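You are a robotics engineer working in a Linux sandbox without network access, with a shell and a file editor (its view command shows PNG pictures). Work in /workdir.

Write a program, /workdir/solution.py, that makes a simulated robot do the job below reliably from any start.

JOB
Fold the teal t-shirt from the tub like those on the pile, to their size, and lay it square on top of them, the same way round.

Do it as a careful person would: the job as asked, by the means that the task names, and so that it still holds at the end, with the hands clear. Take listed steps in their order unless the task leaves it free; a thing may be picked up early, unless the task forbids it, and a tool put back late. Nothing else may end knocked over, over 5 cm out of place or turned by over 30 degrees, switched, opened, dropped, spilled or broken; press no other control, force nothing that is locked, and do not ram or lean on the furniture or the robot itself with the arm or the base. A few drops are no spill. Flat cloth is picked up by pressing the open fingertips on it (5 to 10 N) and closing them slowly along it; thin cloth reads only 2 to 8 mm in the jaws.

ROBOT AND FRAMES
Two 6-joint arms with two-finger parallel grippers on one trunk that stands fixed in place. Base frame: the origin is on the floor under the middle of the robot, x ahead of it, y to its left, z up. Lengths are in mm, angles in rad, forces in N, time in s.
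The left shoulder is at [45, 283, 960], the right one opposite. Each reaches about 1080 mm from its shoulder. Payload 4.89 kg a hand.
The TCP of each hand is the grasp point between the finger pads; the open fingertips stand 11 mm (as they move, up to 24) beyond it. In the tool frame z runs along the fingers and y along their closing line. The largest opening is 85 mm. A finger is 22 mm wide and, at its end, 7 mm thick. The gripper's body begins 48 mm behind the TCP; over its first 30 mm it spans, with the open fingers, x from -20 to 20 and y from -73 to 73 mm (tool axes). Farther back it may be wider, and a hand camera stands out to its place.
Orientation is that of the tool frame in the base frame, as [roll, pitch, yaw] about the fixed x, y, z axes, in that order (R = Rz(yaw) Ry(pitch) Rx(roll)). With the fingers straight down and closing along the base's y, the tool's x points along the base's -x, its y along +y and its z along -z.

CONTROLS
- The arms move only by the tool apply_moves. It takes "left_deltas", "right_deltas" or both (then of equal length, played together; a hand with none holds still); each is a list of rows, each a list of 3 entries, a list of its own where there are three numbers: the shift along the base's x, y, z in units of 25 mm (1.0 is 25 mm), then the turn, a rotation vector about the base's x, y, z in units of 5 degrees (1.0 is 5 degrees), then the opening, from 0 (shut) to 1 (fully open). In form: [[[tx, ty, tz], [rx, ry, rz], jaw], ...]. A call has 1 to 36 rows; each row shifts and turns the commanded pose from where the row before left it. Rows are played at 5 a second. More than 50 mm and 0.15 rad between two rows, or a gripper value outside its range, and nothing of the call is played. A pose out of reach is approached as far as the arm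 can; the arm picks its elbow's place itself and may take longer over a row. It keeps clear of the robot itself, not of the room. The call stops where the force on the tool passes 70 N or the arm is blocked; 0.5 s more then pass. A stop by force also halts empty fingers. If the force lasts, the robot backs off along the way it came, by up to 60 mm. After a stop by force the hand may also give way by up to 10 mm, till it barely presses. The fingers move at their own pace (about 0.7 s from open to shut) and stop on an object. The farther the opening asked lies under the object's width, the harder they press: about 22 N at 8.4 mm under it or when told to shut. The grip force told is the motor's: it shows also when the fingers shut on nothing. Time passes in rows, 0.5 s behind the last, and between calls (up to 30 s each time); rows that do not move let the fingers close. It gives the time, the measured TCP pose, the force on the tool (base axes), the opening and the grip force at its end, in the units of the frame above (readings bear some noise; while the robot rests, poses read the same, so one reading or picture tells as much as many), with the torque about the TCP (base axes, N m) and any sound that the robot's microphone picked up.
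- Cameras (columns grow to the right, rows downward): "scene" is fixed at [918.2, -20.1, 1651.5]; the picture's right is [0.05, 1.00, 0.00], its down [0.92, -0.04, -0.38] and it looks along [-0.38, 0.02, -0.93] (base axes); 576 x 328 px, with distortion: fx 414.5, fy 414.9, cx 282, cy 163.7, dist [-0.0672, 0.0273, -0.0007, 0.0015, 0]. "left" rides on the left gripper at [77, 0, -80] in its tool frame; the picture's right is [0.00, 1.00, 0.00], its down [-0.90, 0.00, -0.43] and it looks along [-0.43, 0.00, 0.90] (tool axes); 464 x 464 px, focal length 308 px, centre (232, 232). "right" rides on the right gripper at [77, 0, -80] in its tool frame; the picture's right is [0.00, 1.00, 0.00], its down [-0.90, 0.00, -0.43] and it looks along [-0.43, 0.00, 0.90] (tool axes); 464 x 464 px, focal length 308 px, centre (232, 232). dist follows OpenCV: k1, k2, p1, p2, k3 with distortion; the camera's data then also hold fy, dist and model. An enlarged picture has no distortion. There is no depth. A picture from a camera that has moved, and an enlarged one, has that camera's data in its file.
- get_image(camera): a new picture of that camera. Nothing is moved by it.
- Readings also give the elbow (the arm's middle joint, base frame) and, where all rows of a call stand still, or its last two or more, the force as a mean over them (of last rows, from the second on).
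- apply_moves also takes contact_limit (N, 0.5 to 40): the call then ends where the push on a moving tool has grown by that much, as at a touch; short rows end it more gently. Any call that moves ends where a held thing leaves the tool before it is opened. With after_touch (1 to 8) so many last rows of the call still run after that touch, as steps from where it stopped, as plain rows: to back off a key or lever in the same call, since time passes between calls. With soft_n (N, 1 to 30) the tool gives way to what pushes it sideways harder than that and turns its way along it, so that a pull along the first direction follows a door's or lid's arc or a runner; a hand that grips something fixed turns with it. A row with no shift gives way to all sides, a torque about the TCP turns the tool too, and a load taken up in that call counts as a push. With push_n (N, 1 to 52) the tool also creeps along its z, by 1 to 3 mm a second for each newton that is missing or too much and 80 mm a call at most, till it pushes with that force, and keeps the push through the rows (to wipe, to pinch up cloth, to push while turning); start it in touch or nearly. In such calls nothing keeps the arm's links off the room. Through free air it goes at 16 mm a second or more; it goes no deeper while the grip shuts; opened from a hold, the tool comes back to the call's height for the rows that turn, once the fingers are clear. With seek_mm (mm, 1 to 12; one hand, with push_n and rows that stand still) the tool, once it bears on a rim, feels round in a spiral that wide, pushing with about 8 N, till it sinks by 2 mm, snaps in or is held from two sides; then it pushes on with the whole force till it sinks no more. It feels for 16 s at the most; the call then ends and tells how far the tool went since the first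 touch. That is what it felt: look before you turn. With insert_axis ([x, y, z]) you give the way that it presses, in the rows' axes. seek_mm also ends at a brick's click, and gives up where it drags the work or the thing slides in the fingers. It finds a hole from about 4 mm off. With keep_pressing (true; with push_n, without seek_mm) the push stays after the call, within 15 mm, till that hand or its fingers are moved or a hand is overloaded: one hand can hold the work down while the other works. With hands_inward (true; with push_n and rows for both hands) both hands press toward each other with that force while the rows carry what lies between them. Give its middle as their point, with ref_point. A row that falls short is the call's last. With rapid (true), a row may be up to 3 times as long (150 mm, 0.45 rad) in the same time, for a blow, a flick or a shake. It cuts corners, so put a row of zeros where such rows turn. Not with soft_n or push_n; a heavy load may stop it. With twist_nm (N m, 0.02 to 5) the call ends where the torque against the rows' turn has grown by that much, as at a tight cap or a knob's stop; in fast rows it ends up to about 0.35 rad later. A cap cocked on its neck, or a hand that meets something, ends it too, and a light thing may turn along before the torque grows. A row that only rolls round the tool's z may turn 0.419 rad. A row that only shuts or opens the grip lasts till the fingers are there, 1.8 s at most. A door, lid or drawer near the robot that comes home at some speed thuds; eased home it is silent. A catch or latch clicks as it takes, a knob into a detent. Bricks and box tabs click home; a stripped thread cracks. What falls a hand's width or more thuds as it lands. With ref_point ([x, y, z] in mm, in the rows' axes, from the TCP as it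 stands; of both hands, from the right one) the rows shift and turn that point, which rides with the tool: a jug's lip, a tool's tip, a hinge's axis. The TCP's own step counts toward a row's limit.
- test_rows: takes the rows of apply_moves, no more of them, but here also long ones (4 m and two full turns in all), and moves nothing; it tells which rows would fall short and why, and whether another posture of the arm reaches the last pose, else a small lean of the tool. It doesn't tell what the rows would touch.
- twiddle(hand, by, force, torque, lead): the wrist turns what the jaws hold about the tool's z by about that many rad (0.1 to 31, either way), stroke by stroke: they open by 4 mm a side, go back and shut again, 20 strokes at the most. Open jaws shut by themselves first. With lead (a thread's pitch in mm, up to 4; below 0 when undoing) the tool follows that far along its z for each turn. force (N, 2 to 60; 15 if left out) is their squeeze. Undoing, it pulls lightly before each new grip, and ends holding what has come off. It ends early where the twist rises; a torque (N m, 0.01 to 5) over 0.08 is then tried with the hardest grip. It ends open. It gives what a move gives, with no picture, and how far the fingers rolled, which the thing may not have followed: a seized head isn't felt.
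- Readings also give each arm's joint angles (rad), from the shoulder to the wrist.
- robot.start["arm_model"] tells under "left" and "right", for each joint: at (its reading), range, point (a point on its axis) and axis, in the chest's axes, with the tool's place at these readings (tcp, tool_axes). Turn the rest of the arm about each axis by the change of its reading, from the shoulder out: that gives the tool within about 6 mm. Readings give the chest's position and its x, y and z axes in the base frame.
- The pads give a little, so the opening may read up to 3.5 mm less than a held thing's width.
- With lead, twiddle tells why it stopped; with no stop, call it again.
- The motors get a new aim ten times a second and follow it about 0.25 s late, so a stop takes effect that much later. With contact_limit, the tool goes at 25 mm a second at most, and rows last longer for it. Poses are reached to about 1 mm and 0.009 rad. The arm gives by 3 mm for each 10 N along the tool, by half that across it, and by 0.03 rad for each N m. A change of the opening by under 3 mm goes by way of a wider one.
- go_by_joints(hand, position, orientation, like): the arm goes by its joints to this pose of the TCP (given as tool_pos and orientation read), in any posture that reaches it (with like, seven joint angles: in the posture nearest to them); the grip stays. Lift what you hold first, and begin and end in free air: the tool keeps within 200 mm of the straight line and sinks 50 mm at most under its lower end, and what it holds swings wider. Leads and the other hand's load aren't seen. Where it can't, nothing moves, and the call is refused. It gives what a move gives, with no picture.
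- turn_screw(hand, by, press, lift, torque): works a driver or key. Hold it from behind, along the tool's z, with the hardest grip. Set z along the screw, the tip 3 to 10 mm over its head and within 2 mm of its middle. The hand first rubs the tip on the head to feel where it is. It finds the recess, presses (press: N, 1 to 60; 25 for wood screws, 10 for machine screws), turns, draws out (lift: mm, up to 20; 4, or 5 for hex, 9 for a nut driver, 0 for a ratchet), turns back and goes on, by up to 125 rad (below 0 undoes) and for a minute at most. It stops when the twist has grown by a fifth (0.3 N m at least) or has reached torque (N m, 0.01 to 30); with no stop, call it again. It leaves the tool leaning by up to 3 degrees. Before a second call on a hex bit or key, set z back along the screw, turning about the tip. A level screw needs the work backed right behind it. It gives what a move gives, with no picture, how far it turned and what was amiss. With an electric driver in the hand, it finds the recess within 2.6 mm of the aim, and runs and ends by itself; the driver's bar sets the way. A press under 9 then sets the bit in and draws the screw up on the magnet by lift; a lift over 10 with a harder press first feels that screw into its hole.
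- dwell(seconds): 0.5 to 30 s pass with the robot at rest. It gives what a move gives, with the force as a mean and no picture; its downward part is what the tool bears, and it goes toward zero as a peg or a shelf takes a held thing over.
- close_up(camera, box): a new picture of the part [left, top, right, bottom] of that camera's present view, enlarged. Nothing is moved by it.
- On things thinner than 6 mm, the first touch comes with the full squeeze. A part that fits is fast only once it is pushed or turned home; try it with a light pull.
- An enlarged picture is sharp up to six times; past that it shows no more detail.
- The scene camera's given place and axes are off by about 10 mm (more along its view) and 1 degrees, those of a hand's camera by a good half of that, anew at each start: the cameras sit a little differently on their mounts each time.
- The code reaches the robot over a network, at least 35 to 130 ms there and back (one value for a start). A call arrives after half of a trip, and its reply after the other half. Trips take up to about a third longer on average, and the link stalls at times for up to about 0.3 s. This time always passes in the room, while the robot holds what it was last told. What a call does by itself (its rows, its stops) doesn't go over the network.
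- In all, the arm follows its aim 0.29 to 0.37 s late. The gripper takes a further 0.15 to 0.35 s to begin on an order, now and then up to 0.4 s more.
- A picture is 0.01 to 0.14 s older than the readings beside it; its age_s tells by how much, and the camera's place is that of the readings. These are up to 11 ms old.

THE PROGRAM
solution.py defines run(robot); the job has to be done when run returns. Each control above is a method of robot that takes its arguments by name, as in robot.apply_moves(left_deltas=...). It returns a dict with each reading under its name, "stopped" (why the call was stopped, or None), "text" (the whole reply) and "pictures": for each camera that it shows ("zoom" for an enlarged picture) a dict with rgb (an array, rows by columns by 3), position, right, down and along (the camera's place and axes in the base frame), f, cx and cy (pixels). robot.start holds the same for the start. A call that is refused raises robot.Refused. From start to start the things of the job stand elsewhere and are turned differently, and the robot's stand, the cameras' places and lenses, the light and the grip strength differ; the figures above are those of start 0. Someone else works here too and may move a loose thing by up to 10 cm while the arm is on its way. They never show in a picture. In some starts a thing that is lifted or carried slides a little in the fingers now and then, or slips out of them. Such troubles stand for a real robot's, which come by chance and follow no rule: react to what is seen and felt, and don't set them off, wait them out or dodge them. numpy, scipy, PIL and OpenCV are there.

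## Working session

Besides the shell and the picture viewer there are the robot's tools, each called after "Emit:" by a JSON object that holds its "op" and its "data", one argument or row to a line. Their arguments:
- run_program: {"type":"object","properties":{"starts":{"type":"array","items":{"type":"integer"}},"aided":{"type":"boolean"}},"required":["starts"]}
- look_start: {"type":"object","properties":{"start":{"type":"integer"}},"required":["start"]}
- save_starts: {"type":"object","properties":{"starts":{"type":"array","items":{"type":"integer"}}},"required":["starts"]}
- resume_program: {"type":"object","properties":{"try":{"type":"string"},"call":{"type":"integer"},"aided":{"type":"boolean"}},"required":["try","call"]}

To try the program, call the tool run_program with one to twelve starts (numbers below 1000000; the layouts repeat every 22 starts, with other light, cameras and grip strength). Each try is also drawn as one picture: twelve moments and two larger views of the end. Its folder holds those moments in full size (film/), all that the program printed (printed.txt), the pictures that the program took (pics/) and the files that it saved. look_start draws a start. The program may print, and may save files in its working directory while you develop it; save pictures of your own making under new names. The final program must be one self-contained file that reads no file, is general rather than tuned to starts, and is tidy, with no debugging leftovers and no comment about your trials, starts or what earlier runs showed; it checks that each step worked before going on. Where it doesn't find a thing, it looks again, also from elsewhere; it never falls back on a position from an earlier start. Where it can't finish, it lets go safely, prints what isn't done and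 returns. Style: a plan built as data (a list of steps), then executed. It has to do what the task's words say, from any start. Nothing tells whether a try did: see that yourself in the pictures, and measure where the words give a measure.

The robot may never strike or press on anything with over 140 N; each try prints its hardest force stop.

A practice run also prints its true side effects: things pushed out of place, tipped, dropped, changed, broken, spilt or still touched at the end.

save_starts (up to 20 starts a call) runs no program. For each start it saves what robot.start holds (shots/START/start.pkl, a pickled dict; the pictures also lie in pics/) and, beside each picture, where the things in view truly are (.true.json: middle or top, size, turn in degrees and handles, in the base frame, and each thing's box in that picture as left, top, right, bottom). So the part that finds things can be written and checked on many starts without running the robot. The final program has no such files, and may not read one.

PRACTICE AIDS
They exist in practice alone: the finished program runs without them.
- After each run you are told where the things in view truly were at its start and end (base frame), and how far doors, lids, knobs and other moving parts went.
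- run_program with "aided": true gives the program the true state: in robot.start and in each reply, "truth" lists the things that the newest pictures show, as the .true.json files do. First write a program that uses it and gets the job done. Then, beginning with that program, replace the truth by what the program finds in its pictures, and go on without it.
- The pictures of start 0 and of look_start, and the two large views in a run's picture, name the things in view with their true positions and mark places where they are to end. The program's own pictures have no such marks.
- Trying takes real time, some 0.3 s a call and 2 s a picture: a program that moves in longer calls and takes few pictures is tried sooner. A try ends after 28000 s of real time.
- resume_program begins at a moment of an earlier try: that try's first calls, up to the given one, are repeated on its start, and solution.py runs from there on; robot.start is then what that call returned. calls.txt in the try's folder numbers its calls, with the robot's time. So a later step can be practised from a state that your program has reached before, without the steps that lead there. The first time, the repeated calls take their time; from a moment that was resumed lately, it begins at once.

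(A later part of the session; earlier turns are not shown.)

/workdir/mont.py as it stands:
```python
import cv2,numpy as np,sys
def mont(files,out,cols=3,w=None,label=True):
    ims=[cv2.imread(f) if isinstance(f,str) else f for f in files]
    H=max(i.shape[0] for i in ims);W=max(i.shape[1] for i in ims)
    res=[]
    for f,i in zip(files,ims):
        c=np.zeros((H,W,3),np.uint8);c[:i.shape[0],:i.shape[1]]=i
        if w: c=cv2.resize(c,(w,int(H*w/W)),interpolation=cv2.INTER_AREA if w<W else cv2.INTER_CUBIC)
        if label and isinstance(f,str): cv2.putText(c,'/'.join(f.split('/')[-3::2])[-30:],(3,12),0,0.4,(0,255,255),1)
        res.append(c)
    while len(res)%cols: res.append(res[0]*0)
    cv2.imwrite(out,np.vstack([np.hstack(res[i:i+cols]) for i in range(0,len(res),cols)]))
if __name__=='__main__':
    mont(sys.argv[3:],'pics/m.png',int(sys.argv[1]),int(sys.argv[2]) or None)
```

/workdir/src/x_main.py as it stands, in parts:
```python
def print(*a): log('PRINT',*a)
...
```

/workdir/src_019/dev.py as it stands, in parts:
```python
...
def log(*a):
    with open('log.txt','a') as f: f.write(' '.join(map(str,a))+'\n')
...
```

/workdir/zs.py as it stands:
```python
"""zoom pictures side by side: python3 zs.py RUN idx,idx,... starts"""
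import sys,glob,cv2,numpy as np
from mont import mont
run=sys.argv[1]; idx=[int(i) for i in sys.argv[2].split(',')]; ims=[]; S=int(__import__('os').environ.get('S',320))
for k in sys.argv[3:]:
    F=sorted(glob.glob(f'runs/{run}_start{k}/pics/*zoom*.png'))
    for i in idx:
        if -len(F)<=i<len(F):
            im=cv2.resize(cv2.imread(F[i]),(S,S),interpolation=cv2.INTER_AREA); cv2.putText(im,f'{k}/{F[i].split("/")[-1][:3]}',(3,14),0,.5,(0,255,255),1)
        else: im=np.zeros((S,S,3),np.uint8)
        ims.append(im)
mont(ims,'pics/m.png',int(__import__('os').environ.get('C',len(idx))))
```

View /workdir/pics/m.png

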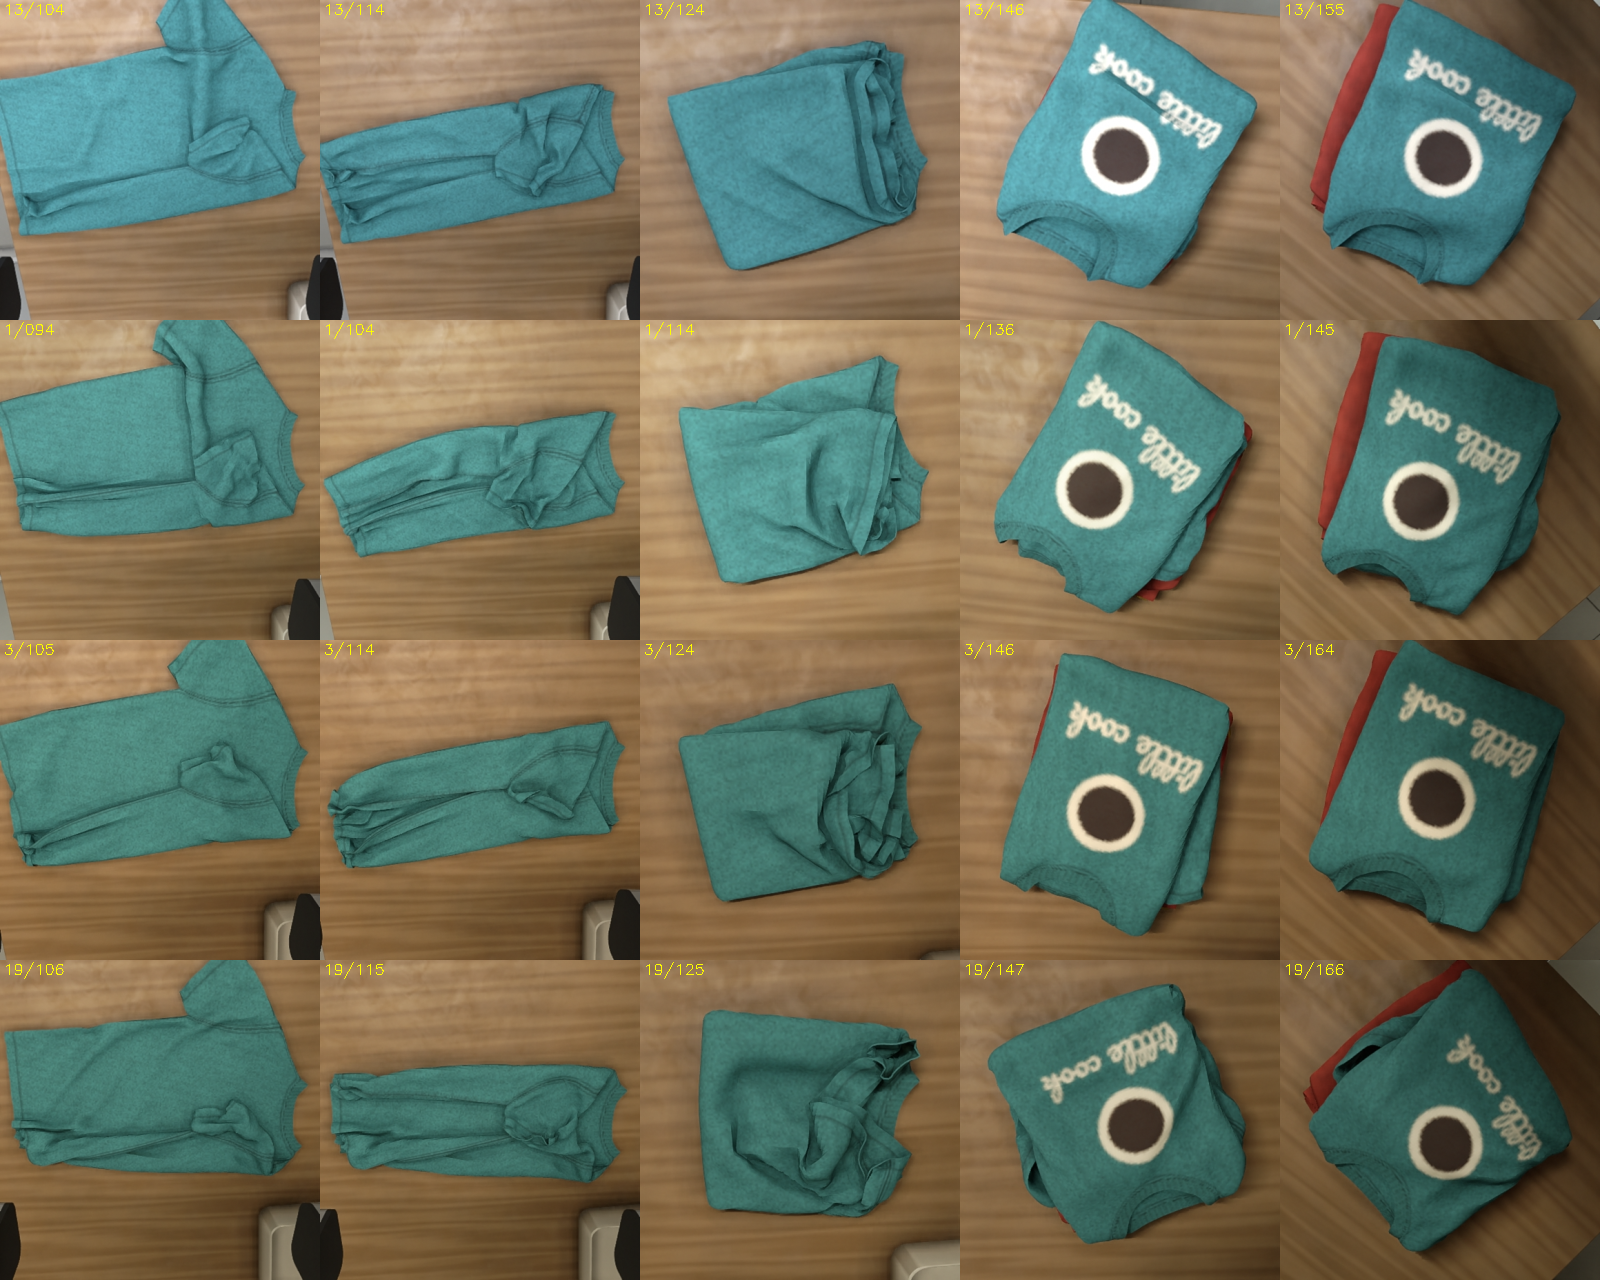

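```bash
cd /workdir; grep -A12 'STAGE put the pile back' runs/021_start13/log.txt | cut -c1-200; head -5 runs/021_start13/calls.txt | cut -c1-300; grep -n -E '^ *1(18|19|2[0-6])' runs/021_start13/calls.txt | cut -c1-300; echo; grep -A16 'STAGE put the pile back' runs/021_start5/log.txt | cut -c1-220;  echo; grep -A14 'STAGE put the pile back t 298' runs/021_start7/log.txt | cut -c1-220; echo; grep -A12 'STAGE fold the far' runs/021_start9/log.txt | cut -c1-260; echo; grep -A14 'STAGE side' runs/021_start21/log.txt | cut -c1-260; cat src/x_push.py
```

```text
STAGE put the pile back t 302.5
#117 t=304.8 real=4447 n=7 l=[434,325,838] F=[0,0,0] w=85.4  ([[574,467,783],[536,388,797],[525,491,800],[547,404,804],[601,379,782]],823,0.27)
#118 t=308.8 real=4452 n=6 contact_limit l=[437,325,756] F=[0,0,0] w=85.4  ([[574,467,783],[536,388,797],[525,491,800],[547,404,804],[601,379,782]],823,0.27)
#119 t=327.5 real=4785 n=20 contact_limit l=[608,731,754] F=[0,0,1] w=85.4  ([[613,924,783],[636,840,797],[560,910,800],[634,859,803],[692,876,775]],822,0.27)
#120 t=329.4 real=4789 n=6 l=[618,700,904] F=[0,0,0] w=85.4  ([[613,924,783],[636,840,797],[560,910,800],[634,859,803],[692,876,775]],822,0.27)
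#121 t=331.3 real=4792 n=6 l=[612,862,1124] F=[0,0,1] w=85.4 r=[429,-359,1102] F=[0,-1,0] w=33.5  ([[613,924,783],[636,840,797],[560,910,800],[634,859,803],[692,876,775]],822,0.27)
#122 pic left
BOX [565,864] way 15.7 244x195 out 10 extent [256. 210.]
TOP local [-9. 29.] turn 1.4 red 3840 print 1466 [('red', [568.0, 841.0, 771.0], -73.0, [215.0, 244.0, 21.0]), ('yel', [577.0, 847.0, 750.0], -75.0, [215.0, 244.0, 21.0])] {'name': 'teal t-shirt', 'ce
TOPPROFILE -100:-98/96 -70:-95/95 -35:-97/97 0:-100/101 35:-103/107 70:-100/99 100:-96/92
#123 zoom left
PILE [565,864] way 15.7 226x203 [('red', [568.0, 841.0, 771.0], -73.0, [215.0, 244.0, 21.0]), ('yel', [577.0, 847.0, 750.0], -75.0, [215.0, 244.0, 21.0])]
STAGE put the tub back t 331.3
1 1.5 s apply_moves
2 3.8 s apply_moves
3 3.8 s get_image
4 6.2 s apply_moves
5 6.2 s get_image
118:118 308.8 s apply_moves
119:119 327.5 s apply_moves
120:120 329.4 s apply_moves
121:121 331.3 s apply_moves
122:122 331.3 s get_image
123:123 331.4 s close_up
124:124 333.6 s apply_moves
125:125 333.7 s get_image
126:126 336.0 s apply_moves

STAGE put the pile back t 304.9
#116 t=307.3 real=4650 n=7 l=[381,351,841] F=[-1,0,1] w=85.3  ([[556,557,773],[429,373,756],[525,495,782],[498,455,809],[556,530,779]],830,0.3)
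#117 t=311.4 real=4668 n=6 contact_limit l=[387,355,754] F=[0,-1,-1] w=85.3  ([[556,557,773],[429,373,756],[525,495,782],[498,455,809],[556,530,779]],830,0.3)
#118 t=321.6 real=4850 n=22 contact_limit l=[438,579,755] F=[0,0,0] w=85.3 stopped in row 11 (left hand): the force on the tool changed stopped in row 11 (left hand): the force on the tool changed by as much as was asked
#119 t=323.7 real=4865 n=6 l=[431,548,904] F=[0,0,-1] w=85.3  ([[591,776,765],[477,581,756],[565,728,782],[539,689,807],[595,766,771]],826,0.3)
#120 t=325.4 real=4867 n=5 l=[489,664,1127] F=[0,-1,-1] w=85.3 r=[431,-205,1106] F=[0,-1,1] w=34.0  ([[591,776,765],[477,581,756],[565,728,782],[539,689,807],[595,766,771]],826,0.3)
#121 pic left
BOX [481,707] way -0.6 236x231 out 21 extent [269. 260.]
TOP local [ 8. 66.] turn 14.3 red 3308 print 1026 [('red', [464.0, 698.0, 771.0], -99.0, [215.0, 244.0, 21.0]), ('yel', [473.0, 686.0, 750.0], -101.0, [215.0, 244.0, 21.0])] {'name': 'teal t-shirt', 'centre': [483.0, 737
TOPPROFILE -100:-87/123 -70:-119/87 -35:-134/124 0:-126/122 35:-78/119 70:-53/115 100:-47/109
#122 zoom left
PILE [481,707] way -0.6 227x202 [('red', [464.0, 698.0, 771.0], -99.0, [215.0, 244.0, 21.0]), ('yel', [473.0, 686.0, 750.0], -101.0, [215.0, 244.0, 21.0])]
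PRINT Could not put the pile back: the pile is not back in its place
#123 t=327.2 real=4871 n=2 l=[489,664,1127] F=[0,0,0] w=85.3 r=[431,-205,1106] F=[0,0,0] w=43.0  ([[591,776,765],[477,581,756],[565,728,782],[539,689,807],[595,766,771]],826,0.3)
#124 t=328.3 real=4872 n=2 l=[489,664,1127] F=[-1,0,0] w=85.3 r=[431,-205,1106] F=[0,0,0] w=43.0  ([[591,776,765],[477,581,756],[565,728,782],[539,689,807],[595,766,771]],826,0.3)
STAGE put the pile back t 328.3
#125 t=330.6 real=4875 n=7 l=[480,564,839] F=[0,0,0] w=85.3  ([[591,776,765],[477,581,756],[565,728,782],[539,689,807],[595,766,771]],826,0.3)
#126 t=334.6 real=4912 n=6 contact_limit l=[481,567,765] F=[0,0,-1] w=85.3 stopped in row 6 (left hand): the force on the tool changed  stopped in row 6 (left hand): the force on the tool changed by as much as was asked;
#127 t=336.5 real=4924 n=6 l=[473,534,918] F=[0,0,0] w=85.3  ([[590,777,765],[479,581,756],[565,729,782],[540,690,807],[595,767,771]],826,0.3)
#128 t=338.5 real=4927 n=6 l=[511,728,1126] F=[-1,1,1] w=85.3 r=[429,-204,1104] F=[0,0,-1] w=43.0  ([[590,777,765],[479,581,756],[565,729,782],[540,690,807],[595,767,771]],826,0.3)
#129 pic left
BOX [480,709] way -0.8 235x236 out 23 extent [269. 256.]
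TOP local [-1.  2.] turn -0.1 red 3008 print 1026 [('red', [464.0, 699.0, 771.0], -99.0, [215.0, 244.0, 21.0]), ('yel', [473.0, 687.0, 750.0], -101.0, [215.0, 244.0, 21.0])] {'name': 'teal t-shirt', 'centre': [483.0, 738
TOPPROFILE -100:-90/122 -70:-119/113 -35:-131/125 0:-126/124 35:-80/120 70:-57/119 100:-51/113
#130 zoom left
PILE [480,709] way -0.8 227x202 [('red', [464.0, 699.0, 771.0], -99.0, [215.0, 244.0, 21.0]), ('yel', [473.0, 687.0, 750.0], -101.0, [215.0, 244.0, 21.0])]
PRINT Could not put the pile back: the pile is not back in its place
#131 t=339.9 real=4930 n=2 l=[511,728,1126] F=[0,0,0] w=85.3 r=[429,-205,1104] F=[0,0,0] w=43.0  ([[590,777,765],[479,581,756],[565,729,782],[540,690,807],[595,767,771]],826,0.3)
#132 t=341.1 real=4931 n=2 l=[511,728,1126] F=[1,0,0] w=85.3 r=[429,-205,1104] F=[0,1,0] w=43.0  ([[590,777,765],[479,581,756],[565,729,782],[540,690,807],[595,767,771]],826,0.3)
STAGE put the tub back t 341.1
#133 t=343.1 real=4934 n=6 l=[844,628,1165] F=[0,-1,0] w=85.3 r=[431,-205,1106] F=[0,0,0] w=43.0  ([[590,777,765],[479,581,756],[565,729,782],[540,690,807],[595,767,771]],826,0.3)
#134 pic left

STAGE put the pile back t 298.4
#116 t=300.9 real=4489 n=8 l=[444,343,838] F=[0,1,0] w=85.0  ([[589,562,779],[579,374,791],[522,511,791],[534,409,809],[593,506,812]],820,0.28)
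#117 t=304.9 real=4494 n=6 contact_limit l=[445,343,757] F=[0,0,0] w=85.0  ([[589,562,779],[579,374,791],[522,511,791],[534,409,809],[593,506,812]],820,0.28)
PRINT Could not put the pile back: the controller broke the call off; the robot may have moved
#118 t=332.8 real=4986 n=2 l=[537,967,755] F=[0,0,0] w=85.0 r=[429,-106,1105] F=[0,1,0] w=42.3  ([[591,1206,741],[643,1075,791],[531,1178,790],[587,1092,807],[601,1205,794]],817,0.27)
#119 t=335.1 real=4989 n=8 l=[537,966,1012] F=[1,0,0] w=85.0 r=[429,-106,1105] F=[0,0,0] w=42.3  ([[591,1206,741],[643,1075,791],[531,1178,790],[587,1092,807],[601,1205,794]],817,0.27)
STAGE put the pile back t 335.1
#120 t=337.9 real=4992 n=10 l=[441,347,841] F=[0,0,0] w=85.0  ([[591,1206,741],[643,1075,791],[531,1178,790],[587,1092,807],[601,1205,794]],817,0.27)
#121 t=342.1 real=4997 n=6 contact_limit l=[445,340,756] F=[-1,0,0] w=85.0  ([[591,1206,741],[643,1075,791],[531,1178,790],[587,1092,807],[601,1205,794]],817,0.27)
#122 t=370.2 real=5062 n=30 contact_limit l=[535,1014,757] F=[0,-1,1] w=85.0  ([[583,1249,741],[637,1123,791],[522,1223,790],[581,1138,807],[592,1252,793]],817,0.27)
#123 t=372.1 real=5067 n=6 l=[540,982,906] F=[0,0,0] w=85.0  ([[583,1249,741],[637,1123,791],[522,1223,790],[581,1138,807],[592,1252,793]],817,0.27)
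#124 t=373.8 real=5069 n=5 l=[490,1080,1142] F=[0,0,1] w=85.0 r=[430,-105,1104] F=[0,0,0] w=42.3  ([[583,1249,741],[637,1123,791],[522,1223,790],[581,1138,807],[592,1252,793]],817,0.27)
#125 pic left
BOX [513,1163] way 10.8 228x200 out 12 extent [242. 218.]
TOP local [ 0. 40.] turn 2.5 red 6528 print 1064 [('red', [514.0, 1127.0, 771.0], -79.0, [215.0, 244.0, 21.0]), ('yel', [525.0, 1134.0, 750.0], -79.0, [215.0, 244.0, 21.0])] {'name': 'teal t-shirt', 'centre': [507.0, 117

STAGE fold the far side in t 173.8
FLAT 15:-147/139 60:-154/148 120:-161/150 180:-173/153 240:-185/157 300:-218/229 360:-232/234 410:-122/153
#76 t=177.2 real=3391 n=12 l=[867,483,820] F=[0,0,0] w=42.7 r=[801,138,817] F=[1,0,0] w=41.9  ([[784,118,768],[541,105,760],[402,434,745],[853,481,774],[648,543,742]],780,0.84)
#77 t=178.7 real=3404 n=3 l=[865,483,771] F=[0,0,1] w=42.7 r=[800,140,772] F=[0,1,1] w=41.9  ([[780,115,746],[541,105,760],[402,434,745],[854,471,767],[648,543,742]],773,0.84)
#78 t=182.5 real=3479 n=7 push_n l=[866,483,767] F=[1,-1,7] w=5.1 r=[802,140,770] F=[2,2,8] w=6.5  ([[788,134,741],[549,100,761],[406,434,745],[855,475,769],[658,542,742]],785,0.82)
#79 t=185.5 real=3582 n=11 l=[646,463,775] F=[2,0,1] w=4.6 r=[718,126,774] F=[1,1,1] w=4.5  ([[709,134,745],[547,101,761],[406,434,745],[637,455,773],[649,546,742]],786,0.61)
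#80 t=187.6 real=3675 n=6 l=[619,463,829] F=[0,2,2] w=0.0 r=[690,123,796] F=[1,0,-1] w=31.3 stopped in row 5 (right hand): the force on the tool passed  stops so far: 1, the hardest at 70 N stopped in row 5 (right hand): the force on the tool passed its limit 
PRINT Could not fold the far side in: stopped in row 5 (right hand): the force on the tool passed its limit at 70 N (the readings are from after the stop); the commanded pose is now the measured one
#81 t=194.2 real=3718 n=2 l=[621,461,818] F=[0,0,0] w=0.0 r=[691,122,796] F=[1,0,0] w=42.2  stops so far: 1, the hardest at 70 N ([[701,115,755],[544,102,761],[405,434,744],[617,439,768],[648,549,742]],784,0.61)
#82 t=196.2 real=3730 n=7 l=[620,461,989] F=[0,0,1] w=0.0 r=[691,122,1011] F=[0,-1,0] w=42.2  stops so far: 1, the hardest at 70 N ([[701,115,755],[544,102,761],[405,434,744],[617,439,768],[648,549,742]],784,0.61)
STAGE shake the shirt out t 196.2
TIME LIMIT

STAGE side False False False
#56 t=119.6 real=1658 n=10 l=[812,496,820] F=[0,0,0] w=41.9 r=[535,249,819] F=[0,0,0] w=42.5  ([[685,-32,742],[523,247,742],[809,505,751],[761,-3,743],[687,256,746]],771,0.51)
#57 t=120.8 real=1668 n=3 l=[810,499,772] F=[1,0,0] w=41.9 r=[536,249,773] F=[0,0,-1] w=42.5  ([[685,-32,742],[523,247,742],[809,505,751],[761,-3,743],[687,256,746]],771,0.51)
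#58 t=129.4 real=1921 n=7 push_n l=[809,499,764] F=[-1,-1,6] w=4.2 r=[536,250,766] F=[0,0,7] w=3.9  ([[678,-31,742],[527,251,749],[811,505,754],[756,-3,744],[682,256,746]],771,0.51)
#59 t=133.9 real=2073 n=19 l=[370,494,1235] F=[0,0,-1] w=4.2 r=[341,133,1234] F=[0,0,1] w=3.0  ([[307,87,901],[343,150,1228],[369,492,1223],[379,360,749],[366,328,1027]],1244,0.13)
#60 t=137.1 real=2172 n=10 contact_limit l=[376,548,1235] F=[0,0,-2] w=4.2 r=[335,77,1233] F=[0,0,0] w=1.7 stopped in row 7 (left hand): the force on the tool changed  stopped in row 7 (left hand): the force on the tool changed by as much as was asked; the com
#61 t=141.4 real=2314 n=17 l=[848,493,776] F=[0,0,0] w=4.2 r=[815,47,776] F=[0,0,0] w=0.0  ([[347,576,743],[484,565,772],[851,495,765],[468,526,741],[614,537,753]],794,0.32)
PRINT Could not lay the shirt flat: the right hand lost the cloth
#62 t=142.4 real=2343 n=2 l=[848,493,776] F=[0,0,0] w=4.2  ([[347,576,743],[483,565,772],[851,495,765],[468,526,741],[614,537,754]],794,0.32)
#63 t=144.1 real=2383 n=2 l=[848,493,776] F=[0,0,0] w=42.8 r=[814,47,776] F=[-1,0,0] w=43.2  ([[347,576,743],[482,565,771],[847,499,754],[468,526,741],[611,537,752]],794,0.32)
#64 t=146.1 real=2409 n=7 l=[848,493,1011] F=[0,0,0] w=42.8 r=[818,48,1012] F=[1,0,0] w=43.2  ([[347,576,743],[482,565,771],[858,500,753],[468,526,741],[611,537,752]],794,0.33)
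STAGE shake the shirt out t 146.1
TIME LIMIT

def run(robot):
    global LEAN
    k=which(robot); LEAN=4 if k in(1,19,21,8) else 0; robot=Spy(robot); j=Job(robot)
    def tell(w): log(w,np.round(j.pile.middle),round(bearing(j.pile.way),1),round(j.pile.length),round(j.pile.width),robot.pile())
    try:
        j.survey(); j.park_tub(); tell('PILE survey'); j.see_pile(); tell('PILE home'); home=j.pile
        y=max(j.table.low[1]+265,330); B=Box((j.work.middle[0],y-113),(0,1))
        st=j.pile_station(np.array([B.point(a,b) for a in(-113,0,113) for b in np.linspace(-101,101,9)]))
        j.slide_pile(st); tell('PILE wanted'); j.see_pile(); tell('PILE station')
        j.slide_pile(home); tell('PILE wanted'); j.see_pile(); tell('PILE back')
        j.return_tub()
    except Exception: log(traceback.format_exc())
```

```bash
cd /workdir; python3 zs.py 021 0,1,2,4,-1 0 5 7 20
```

```text
(no output)
```

View /workdir/pics/m.png

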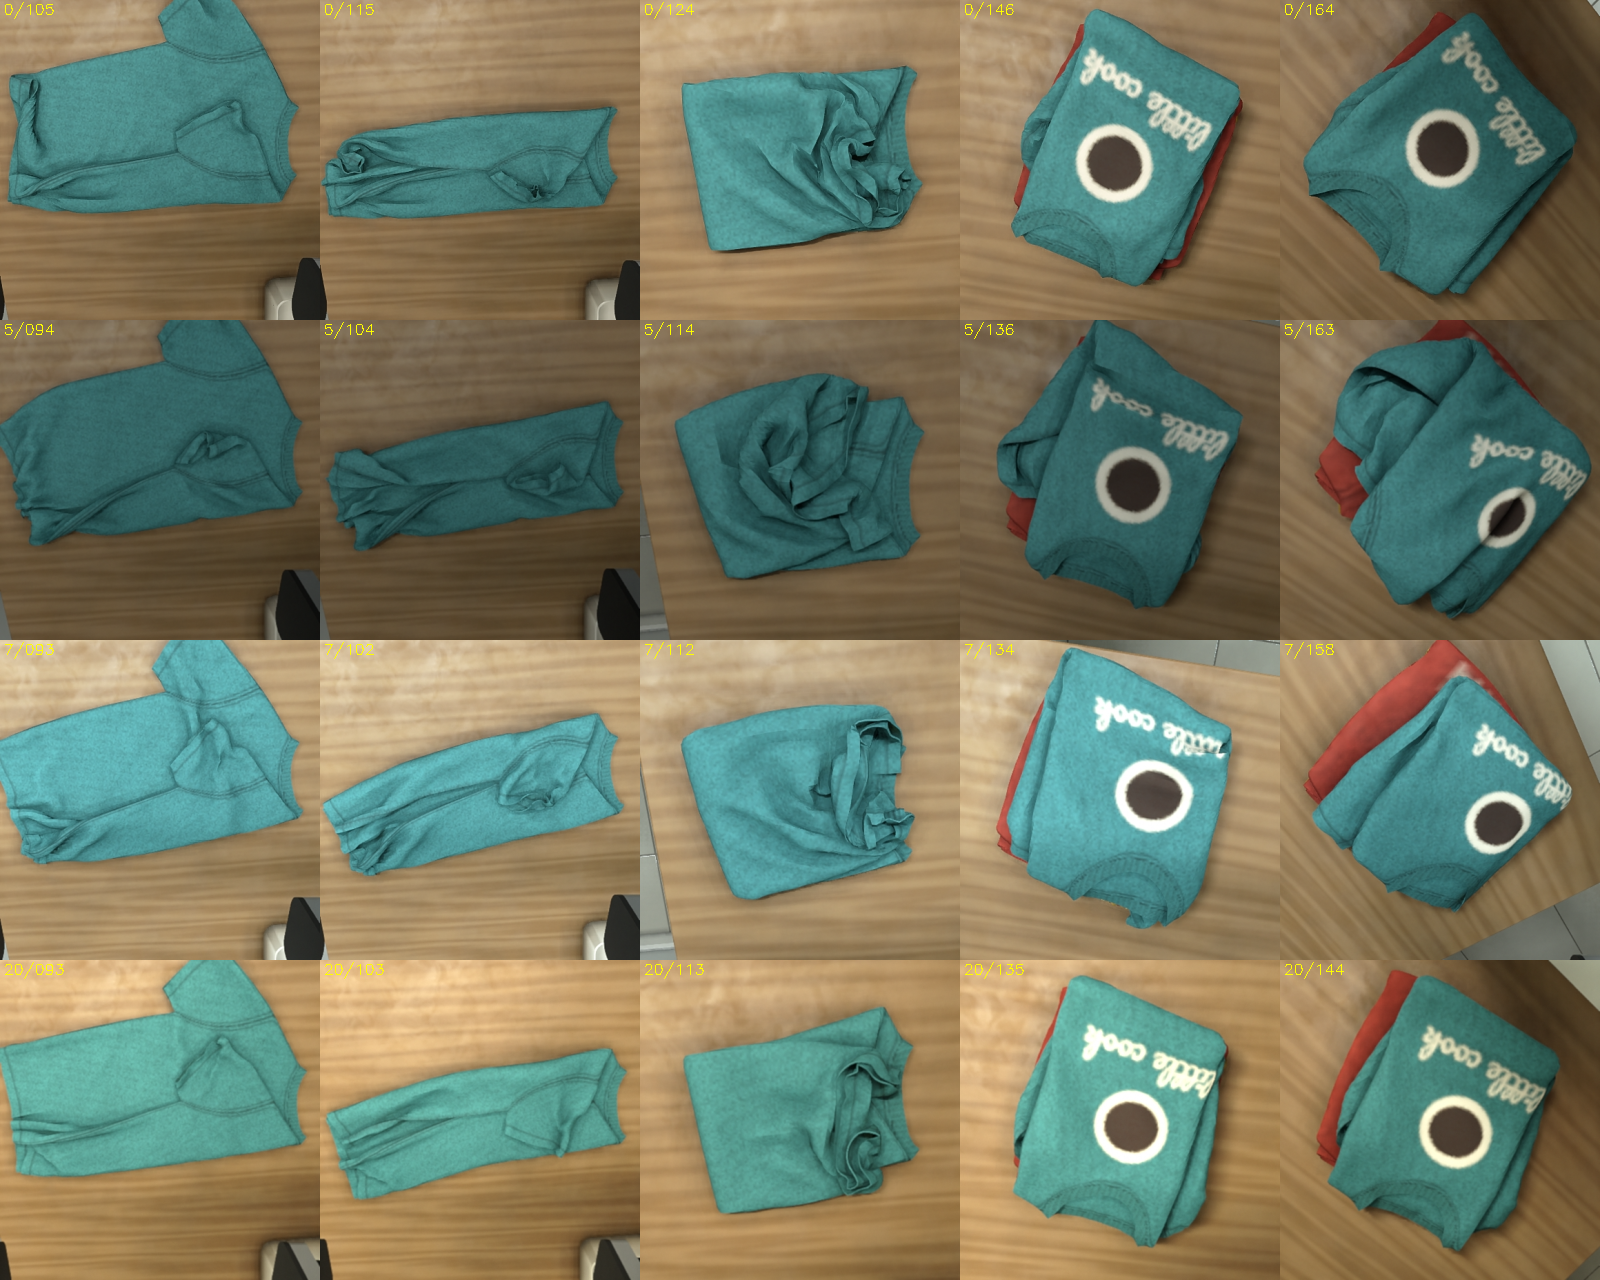

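```bash
cd /workdir; cat > gap.py <<'E'
import re,sys,numpy as np,ast
for run,k in [(r,k) for r in ('019','021') for k in (0,1,3,5,7,8,13,19,20,21)]:
    L=open(f'runs/{run}_start{k}/log.txt').read().split('\n')
    I=[i for i,l in enumerate(L) if l.startswith('STAGE put the pile')]
    if not I: continue
    i=I[0]; before=[l for l in L[:i] if l.startswith('BOX')][-1]; tb=[l for l in L[:i] if l.startswith('TOP local')][-1]
    try:
        push=[l for l in L[i:i+6] if 'contact_limit' in l][1]; after=[l for l in L[i:] if l.startswith('BOX')][0]; ta=[l for l in L[i:] if l.startswith('TOP local')][0]
        h=np.array(ast.literal_eval(re.search(r'l=(\[.*?\])',push)[1]))
        def red(t): m=re.search(r"'red', \[(.*?), (.*?), .*?\], (.*?),",t); return np.array([float(m[1]),float(m[2])]),np.radians(float(m[3])+89)
        def box(b): m=re.search(r"\[(.*?),(.*?)\] way (.*?) (\d+)x(\d+).*extent \[(.*?)\. (.*?)\.",b); return np.array([float(m[1]),float(m[2])]),float(m[5]),float(m[7])
        (r0,a0),(r1,a1)=red(tb),red(ta); n0,n1=[np.array([-np.sin(a),np.cos(a)]) for a in(a0,a1)]
        b0,w0,e0=box(before); b1,w1,e1=box(after)
        print(run,k,'dist %.0f'%np.linalg.norm(r1-r0),'off before %.0f after %.0f'%((b0-r0)@n0,(b1-r1)@n1),'hand-red %.0f'%((r1-h[:2])@n1),'z',h[2],'gap median %.0f extent %.0f'%((b1-h[:2])@n1-w1/2,(b1-h[:2])@n1-e1/2),'w',w0,w1,'top',push.split('],')[-1][:4])
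    except Exception as e: print(run,k,e)
E
python3 gap.py; sed -n '/^#79/,/^#82/p' runs/021_start9/log.txt | cut -c1-700; ls runs/021_start9/film; cat runs/021_start9/printed.txt | head
```

```text
019 0 dist 369 off before 3 after 13 hand-red 120 z 756 gap median 16 extent 6 w 237.0 234.0 top 815,
019 1 dist 404 off before 5 after 18 hand-red 117 z 756 gap median 20 extent 14 w 231.0 230.0 top 819,
019 5 dist 407 off before 7 after 14 hand-red 123 z 754 gap median 16 extent 8 w 250.0 242.0 top 823,
019 8 dist 603 off before -1 after 20 hand-red 117 z 757 gap median 21 extent 14 w 232.0 231.0 top 821,
019 13 dist 380 off before -1 after 8 hand-red 120 z 754 gap median 8 extent -1 w 245.0 241.0 top 812,
019 19 'NoneType' object is not subscriptable
019 20 dist 350 off before 6 after 11 hand-red 121 z 755 gap median 10 extent 1 w 240.0 243.0 top 816,
019 21 dist 478 off before 4 after 21 hand-red 117 z 756 gap median 24 extent 12 w 243.0 228.0 top 819,
021 0 dist 364 off before -10 after 4 hand-red 117 z 755 gap median 13 extent 2 w 208.0 216.0 top 814,
021 1 dist 389 off before -7 after 21 hand-red 117 z 755 gap median 42 extent 32 w 191.0 192.0 top 824,
021 3 dist 355 off before -8 after 17 hand-red 117 z 756 gap median 31 extent 20 w 204.0 205.0 top 820,
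021 5 dist 212 off before 19 after 12 hand-red 122 z 755 gap median 18 extent 4 w 217.0 231.0 top 826,
021 7 list index out of range
021 13 dist 393 off before -2 after 23 hand-red 117 z 754 gap median 42 extent 35 w 195.0 195.0 top 822,
021 19 dist 299 off before 4 after 26 hand-red 118 z 756 gap median 38 extent 27 w 219.0 210.0 top 825,
021 20 dist 307 off before 5 after 23 hand-red 115 z 756 gap median 41 extent 26 w 202.0 195.0 top 821,
#79 t=185.5 real=3582 n=11 l=[646,463,775] F=[2,0,1] w=4.6 r=[718,126,774] F=[1,1,1] w=4.5  ([[709,134,745],[547,101,761],[406,434,745],[637,455,773],[649,546,742]],786,0.61)
#80 t=187.6 real=3675 n=6 l=[619,463,829] F=[0,2,2] w=0.0 r=[690,123,796] F=[1,0,-1] w=31.3 stopped in row 5 (right hand): the force on the tool passed  stops so far: 1, the hardest at 70 N stopped in row 5 (right hand): the force on the tool passed its limit at 70 N (the readings are from after the stop); the commanded pose is now the me ([[697,121,754],[544,102,761],[405,434,744],[618,439,768],[648,549,742]],784,0.61)
PRINT Could not fold the far side in: stopped in row 5 (right hand): the force on the tool passed its limit at 70 N (the readings are from after the stop); the commanded pose is now the measured one
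#81 t=194.2 real=3718 n=2 l=[621,461,818] F=[0,0,0] w=0.0 r=[691,122,796] F=[1,0,0] w=42.2  stops so far: 1, the hardest at 70 N ([[701,115,755],[544,102,761],[405,434,744],[617,439,768],[648,549,742]],784,0.61)
#82 t=196.2 real=3730 n=7 l=[620,461,989] F=[0,0,1] w=0.0 r=[691,122,1011] F=[0,-1,0] w=42.2  stops so far: 1, the hardest at 70 N ([[701,115,755],[544,102,761],[405,434,744],[617,439,768],[648,549,742]],784,0.61)
00_0s.png
01_11s.png
02_30s.png
03_44s.png
04_65s.png
05_78s.png
06_101s.png
07_114s.png
08_132s.png
09_148s.png
10_179s.png
11_196s.png
```

View /workdir/runs/021_start9/film.png

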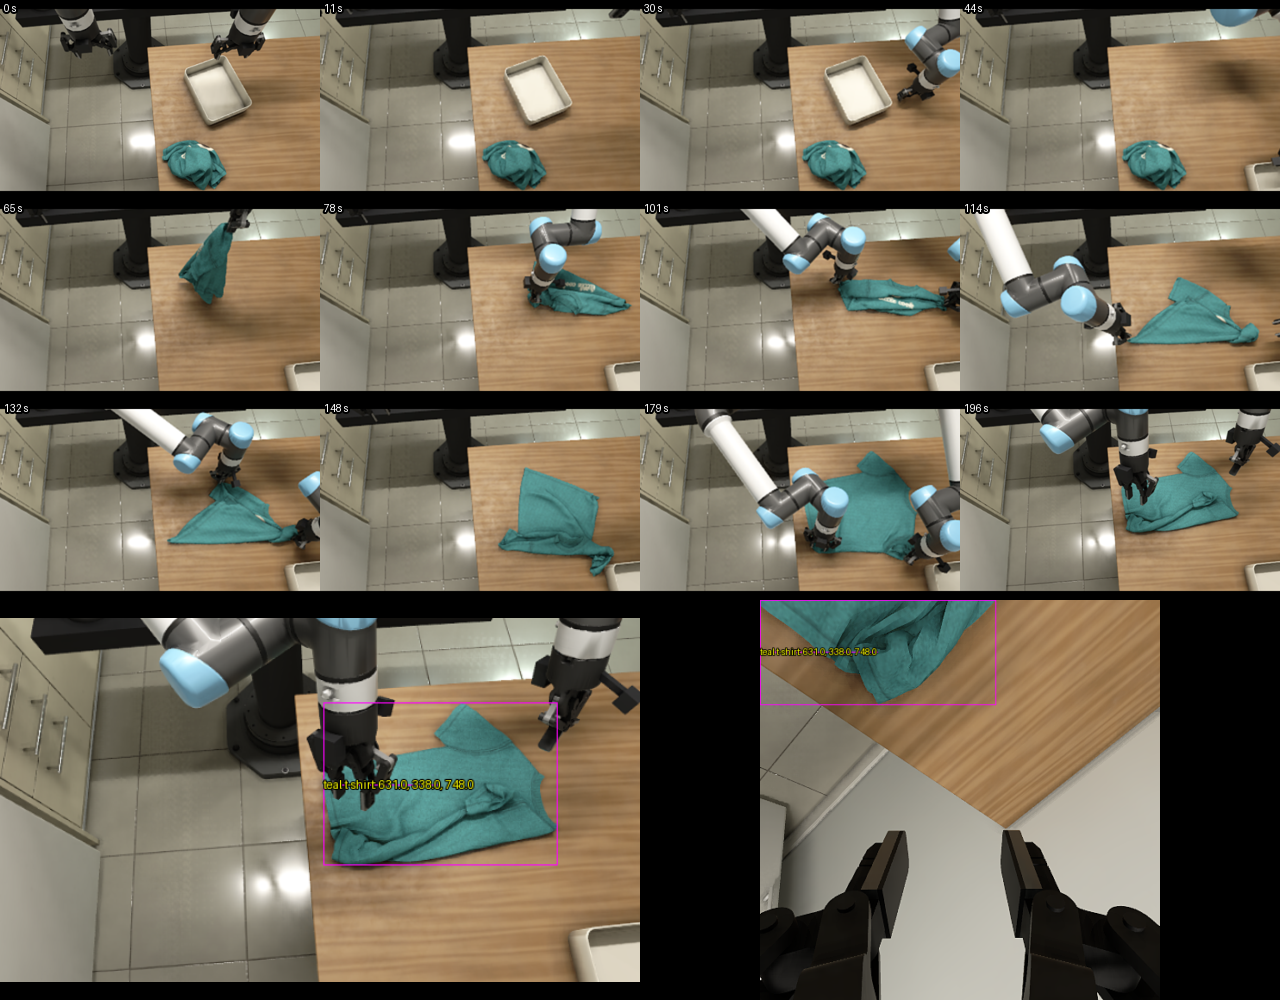

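```bash
cd /workdir; python3 -c "
import cv2,numpy as np
a=cv2.imread('runs/021_start9/film/11_196s.png'); b=cv2.imread('runs/021_start9/film/10_179s.png'); print(a.shape)
h,w=a.shape[:2]
cv2.imwrite('pics/m.png',np.hstack([cv2.resize(x[:int(h*.8),int(w*.4):],None,fx=2,fy=2,interpolation=cv2.INTER_CUBIC) for x in(b,a)]))"; sed -n '76,83p' runs/021_start9/calls.txt; grep -h -E 'w=0\.0' runs/0{14,15,16,17,18,19,21}_start*/log.txt | cut -c1-150 | head -30; grep -l 'passed its limit' runs/*/log.txt
```

```text
(400, 640, 3)
76 177.2 s apply_moves
77 178.7 s apply_moves
78 182.5 s apply_moves
79 185.5 s apply_moves
80 187.6 s apply_moves
81 194.2 s apply_moves
82 196.2 s apply_moves
#61 t=141.4 real=2314 n=17 l=[848,493,776] F=[0,0,0] w=4.2 r=[815,47,776] F=[0,0,0] w=0.0  ([[347,576,743],[484,565,772],[851,495,765],[468,526,741],[
#80 t=187.6 real=3675 n=6 l=[619,463,829] F=[0,2,2] w=0.0 r=[690,123,796] F=[1,0,-1] w=31.3 stopped in row 5 (right hand): the force on the tool passe
#81 t=194.2 real=3718 n=2 l=[621,461,818] F=[0,0,0] w=0.0 r=[691,122,796] F=[1,0,0] w=42.2  stops so far: 1, the hardest at 70 N ([[701,115,755],[544,
#82 t=196.2 real=3730 n=7 l=[620,461,989] F=[0,0,1] w=0.0 r=[691,122,1011] F=[0,-1,0] w=42.2  stops so far: 1, the hardest at 70 N ([[701,115,755],[54
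runs/017_start1/log.txt
runs/017_start19/log.txt
runs/017_start21/log.txt
runs/021_start9/log.txtgrep: runs/014_start*/log.txt: No such file or directory
```

View /workdir/pics/m.png

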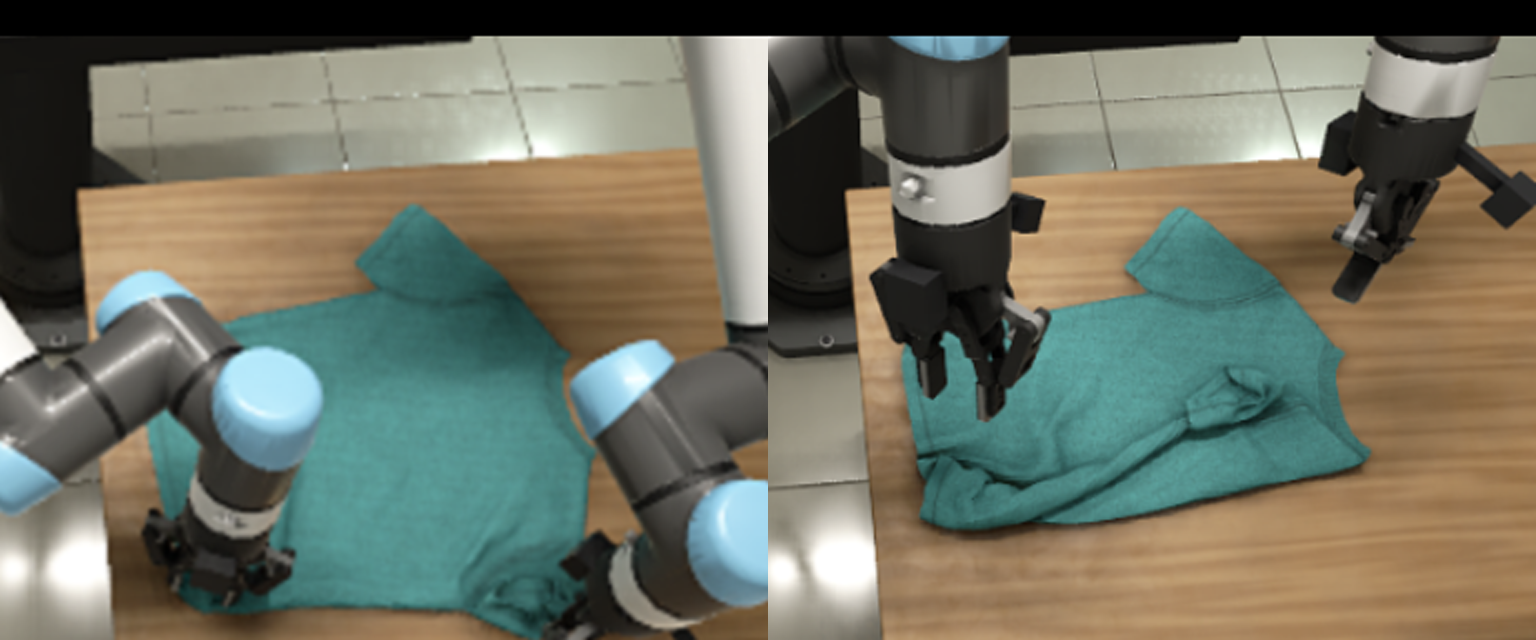

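```bash
cd /workdir; for r in 016_start1 016_start13 016_start7 017_start1 017_start8 018_start1 018_start7; do echo == $r; grep -E 'PILE|stopped' runs/$r/log.txt | cut -c1-230 | sed 's/, \[215.0, 244.0, 21.0\]//g'; done; for r in 016_start1 017_start1; do sed -n '/def slide_pile/,/def /p' runs/$r/solution.py; done
```

```text
== 016_start1
PILE survey [491. 837.] 26.6 227 201
PILE home [491. 838.] 26.7 229 202
#31 t=57.7 real=83 n=18 contact_limit l=[490,821,761] F=[-1,1,0] w=85.1 stopped in row 8 (left hand): the force on the tool changed  stopped in row 8 (left hand): the force on the tool changed by as much as was asked; the commande
    j.slide_pile(st); tell('PILE wanted'); j.see_pile(); tell('PILE station')
== 016_start13
PILE survey [582. 839.] 14.3 230 204
PILE home [581. 839.] 14.5 230 205
PILE wanted [490. 500.] -24.7 230 205
PILE station [496. 496.] -28.5 227 204
#39 t=97.3 real=155 n=19 contact_limit l=[608,718,757] F=[0,-1,0] w=85.3 stopped in row 19 (left hand): the force on the tool changed stopped in row 19 (left hand): the force on the tool changed by as much as was asked; the comman
    j.slide_pile(home); tell('PILE wanted'); j.see_pile(); tell('PILE back')
== 016_start7
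PILE survey [ 518. 1123.] 8.3 226 202
PILE home [ 518. 1123.] 8.4 226 202
PILE wanted [495. 570.] -12.0 226 202
PILE station [489. 571.] -15.9 225 200
#39 t=97.6 real=138 n=26 contact_limit l=[471,508,760] F=[0,0,0] w=85.3 stopped in row 5 (left hand): the force on the tool changed  stopped in row 5 (left hand): the force on the tool changed by as much as was asked; the commande
    j.slide_pile(home); tell('PILE wanted'); j.see_pile(); tell('PILE back')
== 017_start1
PILE survey [492. 837.] 26.6 229 202 []
PILE home [491. 838.] 26.7 229 203 [('red', [490.0, 837.0, 771.0], -61.0), ('yel', [496.0, 846.0, 750.0], -64.0)]
PILE wanted [440. 490.] -23.3 229 203 [('red', [442.0, 489.0, 771.0], -115.0), ('yel', [449.0, 490.0, 750.0], -118.0)]
PILE station [443. 490.] -27.0 227 203 [('red', [442.0, 489.0, 771.0], -115.0)]
#37 t=70.3 real=98 n=25 l=[543,676,764] F=[1,-1,5] w=85.9 stopped in row 23 (left hand): the force on the tool passed  stops so far: 1, the hardest at 70 N stopped in row 23 (left hand): the force on the tool passed its limit at 7
    j.slide_pile(home); tell('PILE wanted'); j.see_pile(); tell('PILE back')
== 017_start8
PILE survey [ 433. 1131.] -8.1 227 202 []
PILE home [ 433. 1132.] -8.2 227 204 [('red', [434.0, 1131.0, 771.0], -97.0)]
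PILE wanted [440. 570.] -10.4 227 204 [('red', [419.0, 575.0, 771.0], -102.0)]
PILE station [419. 575.] -14.0 226 202 [('red', [419.0, 575.0, 771.0], -102.0), ('yel', [428.0, 568.0, 750.0], -105.0)]
PILE wanted [ 433. 1132.] -8.2 226 202 [('red', [455.0, 1145.0, 771.0], -107.0), ('yel', [462.0, 1122.0, 750.0], -109.0)]
PILE back [ 454. 1146.] -19.3 227 203 [('red', [455.0, 1145.0, 771.0], -107.0), ('yel', [462.0, 1122.0, 750.0], -109.0)]
== 018_start1
PILE survey [491. 837.] 26.5 229 202 []
PILE home [491. 837.] 26.6 229 202 [('red', [490.0, 837.0, 771.0], -61.0), ('yel', [496.0, 846.0, 750.0], -64.0)]
#30 t=50.9 real=59 n=6 contact_limit l=[428,962,751] F=[0,0,2] w=85.0 stopped in row 6 (left hand): the force on the tool changed  stopped in row 6 (left hand): the force on the tool changed by as much as was asked; the commanded 
PILE wanted [440. 490.] -23.3 229 202 [('red', [443.0, 487.0, 771.0], -115.0), ('yel', [450.0, 487.0, 750.0], -118.0)]
PILE station [443. 488.] -26.8 227 203 [('red', [443.0, 487.0, 771.0], -115.0)]
#36 t=77.2 real=105 n=6 contact_limit l=[381,364,752] F=[-1,1,2] w=85.0 stopped in row 6 (left hand): the force on the tool changed  stopped in row 6 (left hand): the force on the tool changed by as much as was asked; the commande
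PILE wanted [491. 837.] 26.6 227 203 [('red', [470.0, 834.0, 771.0], -60.0)]
PILE back [471. 834.] 27.7 230 203 [('red', [470.0, 834.0, 771.0], -60.0), ('yel', [478.0, 835.0, 750.0], -63.0)]
== 018_start7
PILE survey [ 518. 1123.] 8.1 226 202 []
PILE home [ 518. 1123.] 8.2 225 202 [('red', [520.0, 1123.0, 771.0], -80.0)]
#30 t=52.5 real=63 n=6 contact_limit l=[500,1262,753] F=[0,0,2] w=84.9 stopped in row 6 (left hand): the force on the tool changed  stopped in row 6 (left hand): the force on the tool changed by as much as was asked; the commanded
PILE wanted [495. 570.] -12.0 225 202 [('red', [486.0, 567.0, 771.0], -105.0)]
PILE station [485. 567.] -16.7 225 201 [('red', [486.0, 567.0, 771.0], -105.0), ('yel', [495.0, 561.0, 750.0], -107.0)]
#36 t=86.6 real=129 n=6 contact_limit l=[444,437,751] F=[0,0,3] w=84.9 stopped in row 5 (left hand): the force on the tool changed  stopped in row 5 (left hand): the force on the tool changed by as much as was asked; the commanded
PILE wanted [ 518. 1123.] 8.2 225 201 [('red', [510.0, 1130.0, 771.0], -79.0), ('yel', [521.0, 1136.0, 750.0], -79.0)]
PILE back [ 509. 1131.] 9.4 226 201 [('red', [510.0, 1130.0, 771.0], -79.0), ('yel', [521.0, 1136.0, 750.0], -79.0)]
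    def slide_pile(self, goal):
        """Pushes the pile to a goal with the open fingers, low against one of its sides."""
        arms, boxes, options = self.arms, on_an_arc(self.pile, goal), []
        side = -np.sign(self.pile.local(goal.middle)[1])
        leans = np.radians(np.arange(14, -32, -3))
        for half in (-90, 90):
            turn = bearing(boxes[3].way)
            yaw, path, cost = wrist_yaw(LEFT, boxes[3].middle, turn + half) - turn, [], 0.0
            for box in boxes:
                arms.blocks["pile"] = box, self.pile_z - 8
                poses = [pose(box.point(0, side * (box.width / 2 + 8 + 40 * max(0, -np.sin(lean)))),
                              self.table.z + 4 - 13 * np.cos(lean) + 11 * abs(np.sin(lean)), bearing(box.way) + yaw,
                              -side * np.degrees(lean) * left_of(box.way)) for lean in leans]
                costs = arms.strain(arms.paired({LEFT: poses})) - leans
                path.append(poses[costs.argmin()])
                cost += costs.min() + abs(Posture(LEFT, path[-1]).twist[0]) / 1000
            options.append((cost, path))
        path = min(options, key=lambda o: o[0])[1]
        before, after = [p + np.r_[side * 28 * left_of(box.way), 0, 0, 0, 0] for p, box in ((path[0], boxes[0]), (path[-1], goal))]
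        arms.blocks["pile"] = self.pile, self.pile_z - 8
        self.go({LEFT: [raised(before, 170), raised(before, 70)]}, BRISK, jaw={LEFT: 1.0})
        self.go({LEFT: [before]}, GENTLE, exact=True, contact_limit=6)
        stopped = arms.move({LEFT: path}, GENTLE, exact=True, contact_limit=15)
        self.pile = boxes[-1]
        arms.blocks["pile"] = self.pile, self.pile_z
        here = arms.at(LEFT) + after - path[-1]
        self.go({LEFT: [here, raised(here, 130)]}, exact=True)
        if stopped:
            raise Trouble("the pile would not slide")

    def pile_station(self, outline):
    def slide_pile(self, goal):
        """Pushes the pile to a goal with the open fingers, low against one of its sides."""
        arms, boxes, options = self.arms, on_an_arc(self.pile, goal), []
        side = -np.sign(self.pile.local(goal.middle)[1])
        leans = np.radians(np.arange(14, -32, -3))
        for half in (-90, 90):
            turn = bearing(boxes[3].way)
            yaw, path, cost = wrist_yaw(LEFT, boxes[3].middle, turn + half) - turn, [], 0.0
            for box in boxes:
                arms.blocks["pile"] = box, self.pile_z - 8
                poses = [pose(box.point(0, side * (box.width / 2 + 8 + 40 * max(0, -np.sin(lean)))),
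                              self.table.z + 4 - 13 * np.cos(lean) + 11 * abs(np.sin(lean)), bearing(box.way) + yaw,
                              -side * np.degrees(lean) * left_of(box.way)) for lean in leans]
                costs = arms.strain(arms.paired({LEFT: poses})) - leans
                path.append(poses[costs.argmin()])
                cost += costs.min() + abs(Posture(LEFT, path[-1]).twist[0]) / 1000
            options.append((cost, path))
        path = min(options, key=lambda o: o[0])[1]
        before, after = [p + np.r_[side * 28 * left_of(box.way), 0, 0, 0, 0] for p, box in ((path[0], boxes[0]), (path[-1], goal))]
        arms.blocks["pile"] = self.pile, self.pile_z - 8
        self.go({LEFT: [raised(before, 170), raised(before, 70)]}, BRISK, jaw={LEFT: 1.0})
        self.go({LEFT: [before]}, GENTLE, exact=True, contact_limit=6)
        stopped = arms.move({LEFT: path}, 18, exact=True)
        self.pile = boxes[-1]
        arms.blocks["pile"] = self.pile, self.pile_z
        here = arms.at(LEFT) + after - path[-1]
        self.go({LEFT: [here, raised(here, 130)]}, exact=True)
        if stopped:
            raise Trouble("the pile would not slide")

    def pile_station(self, outline):
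```

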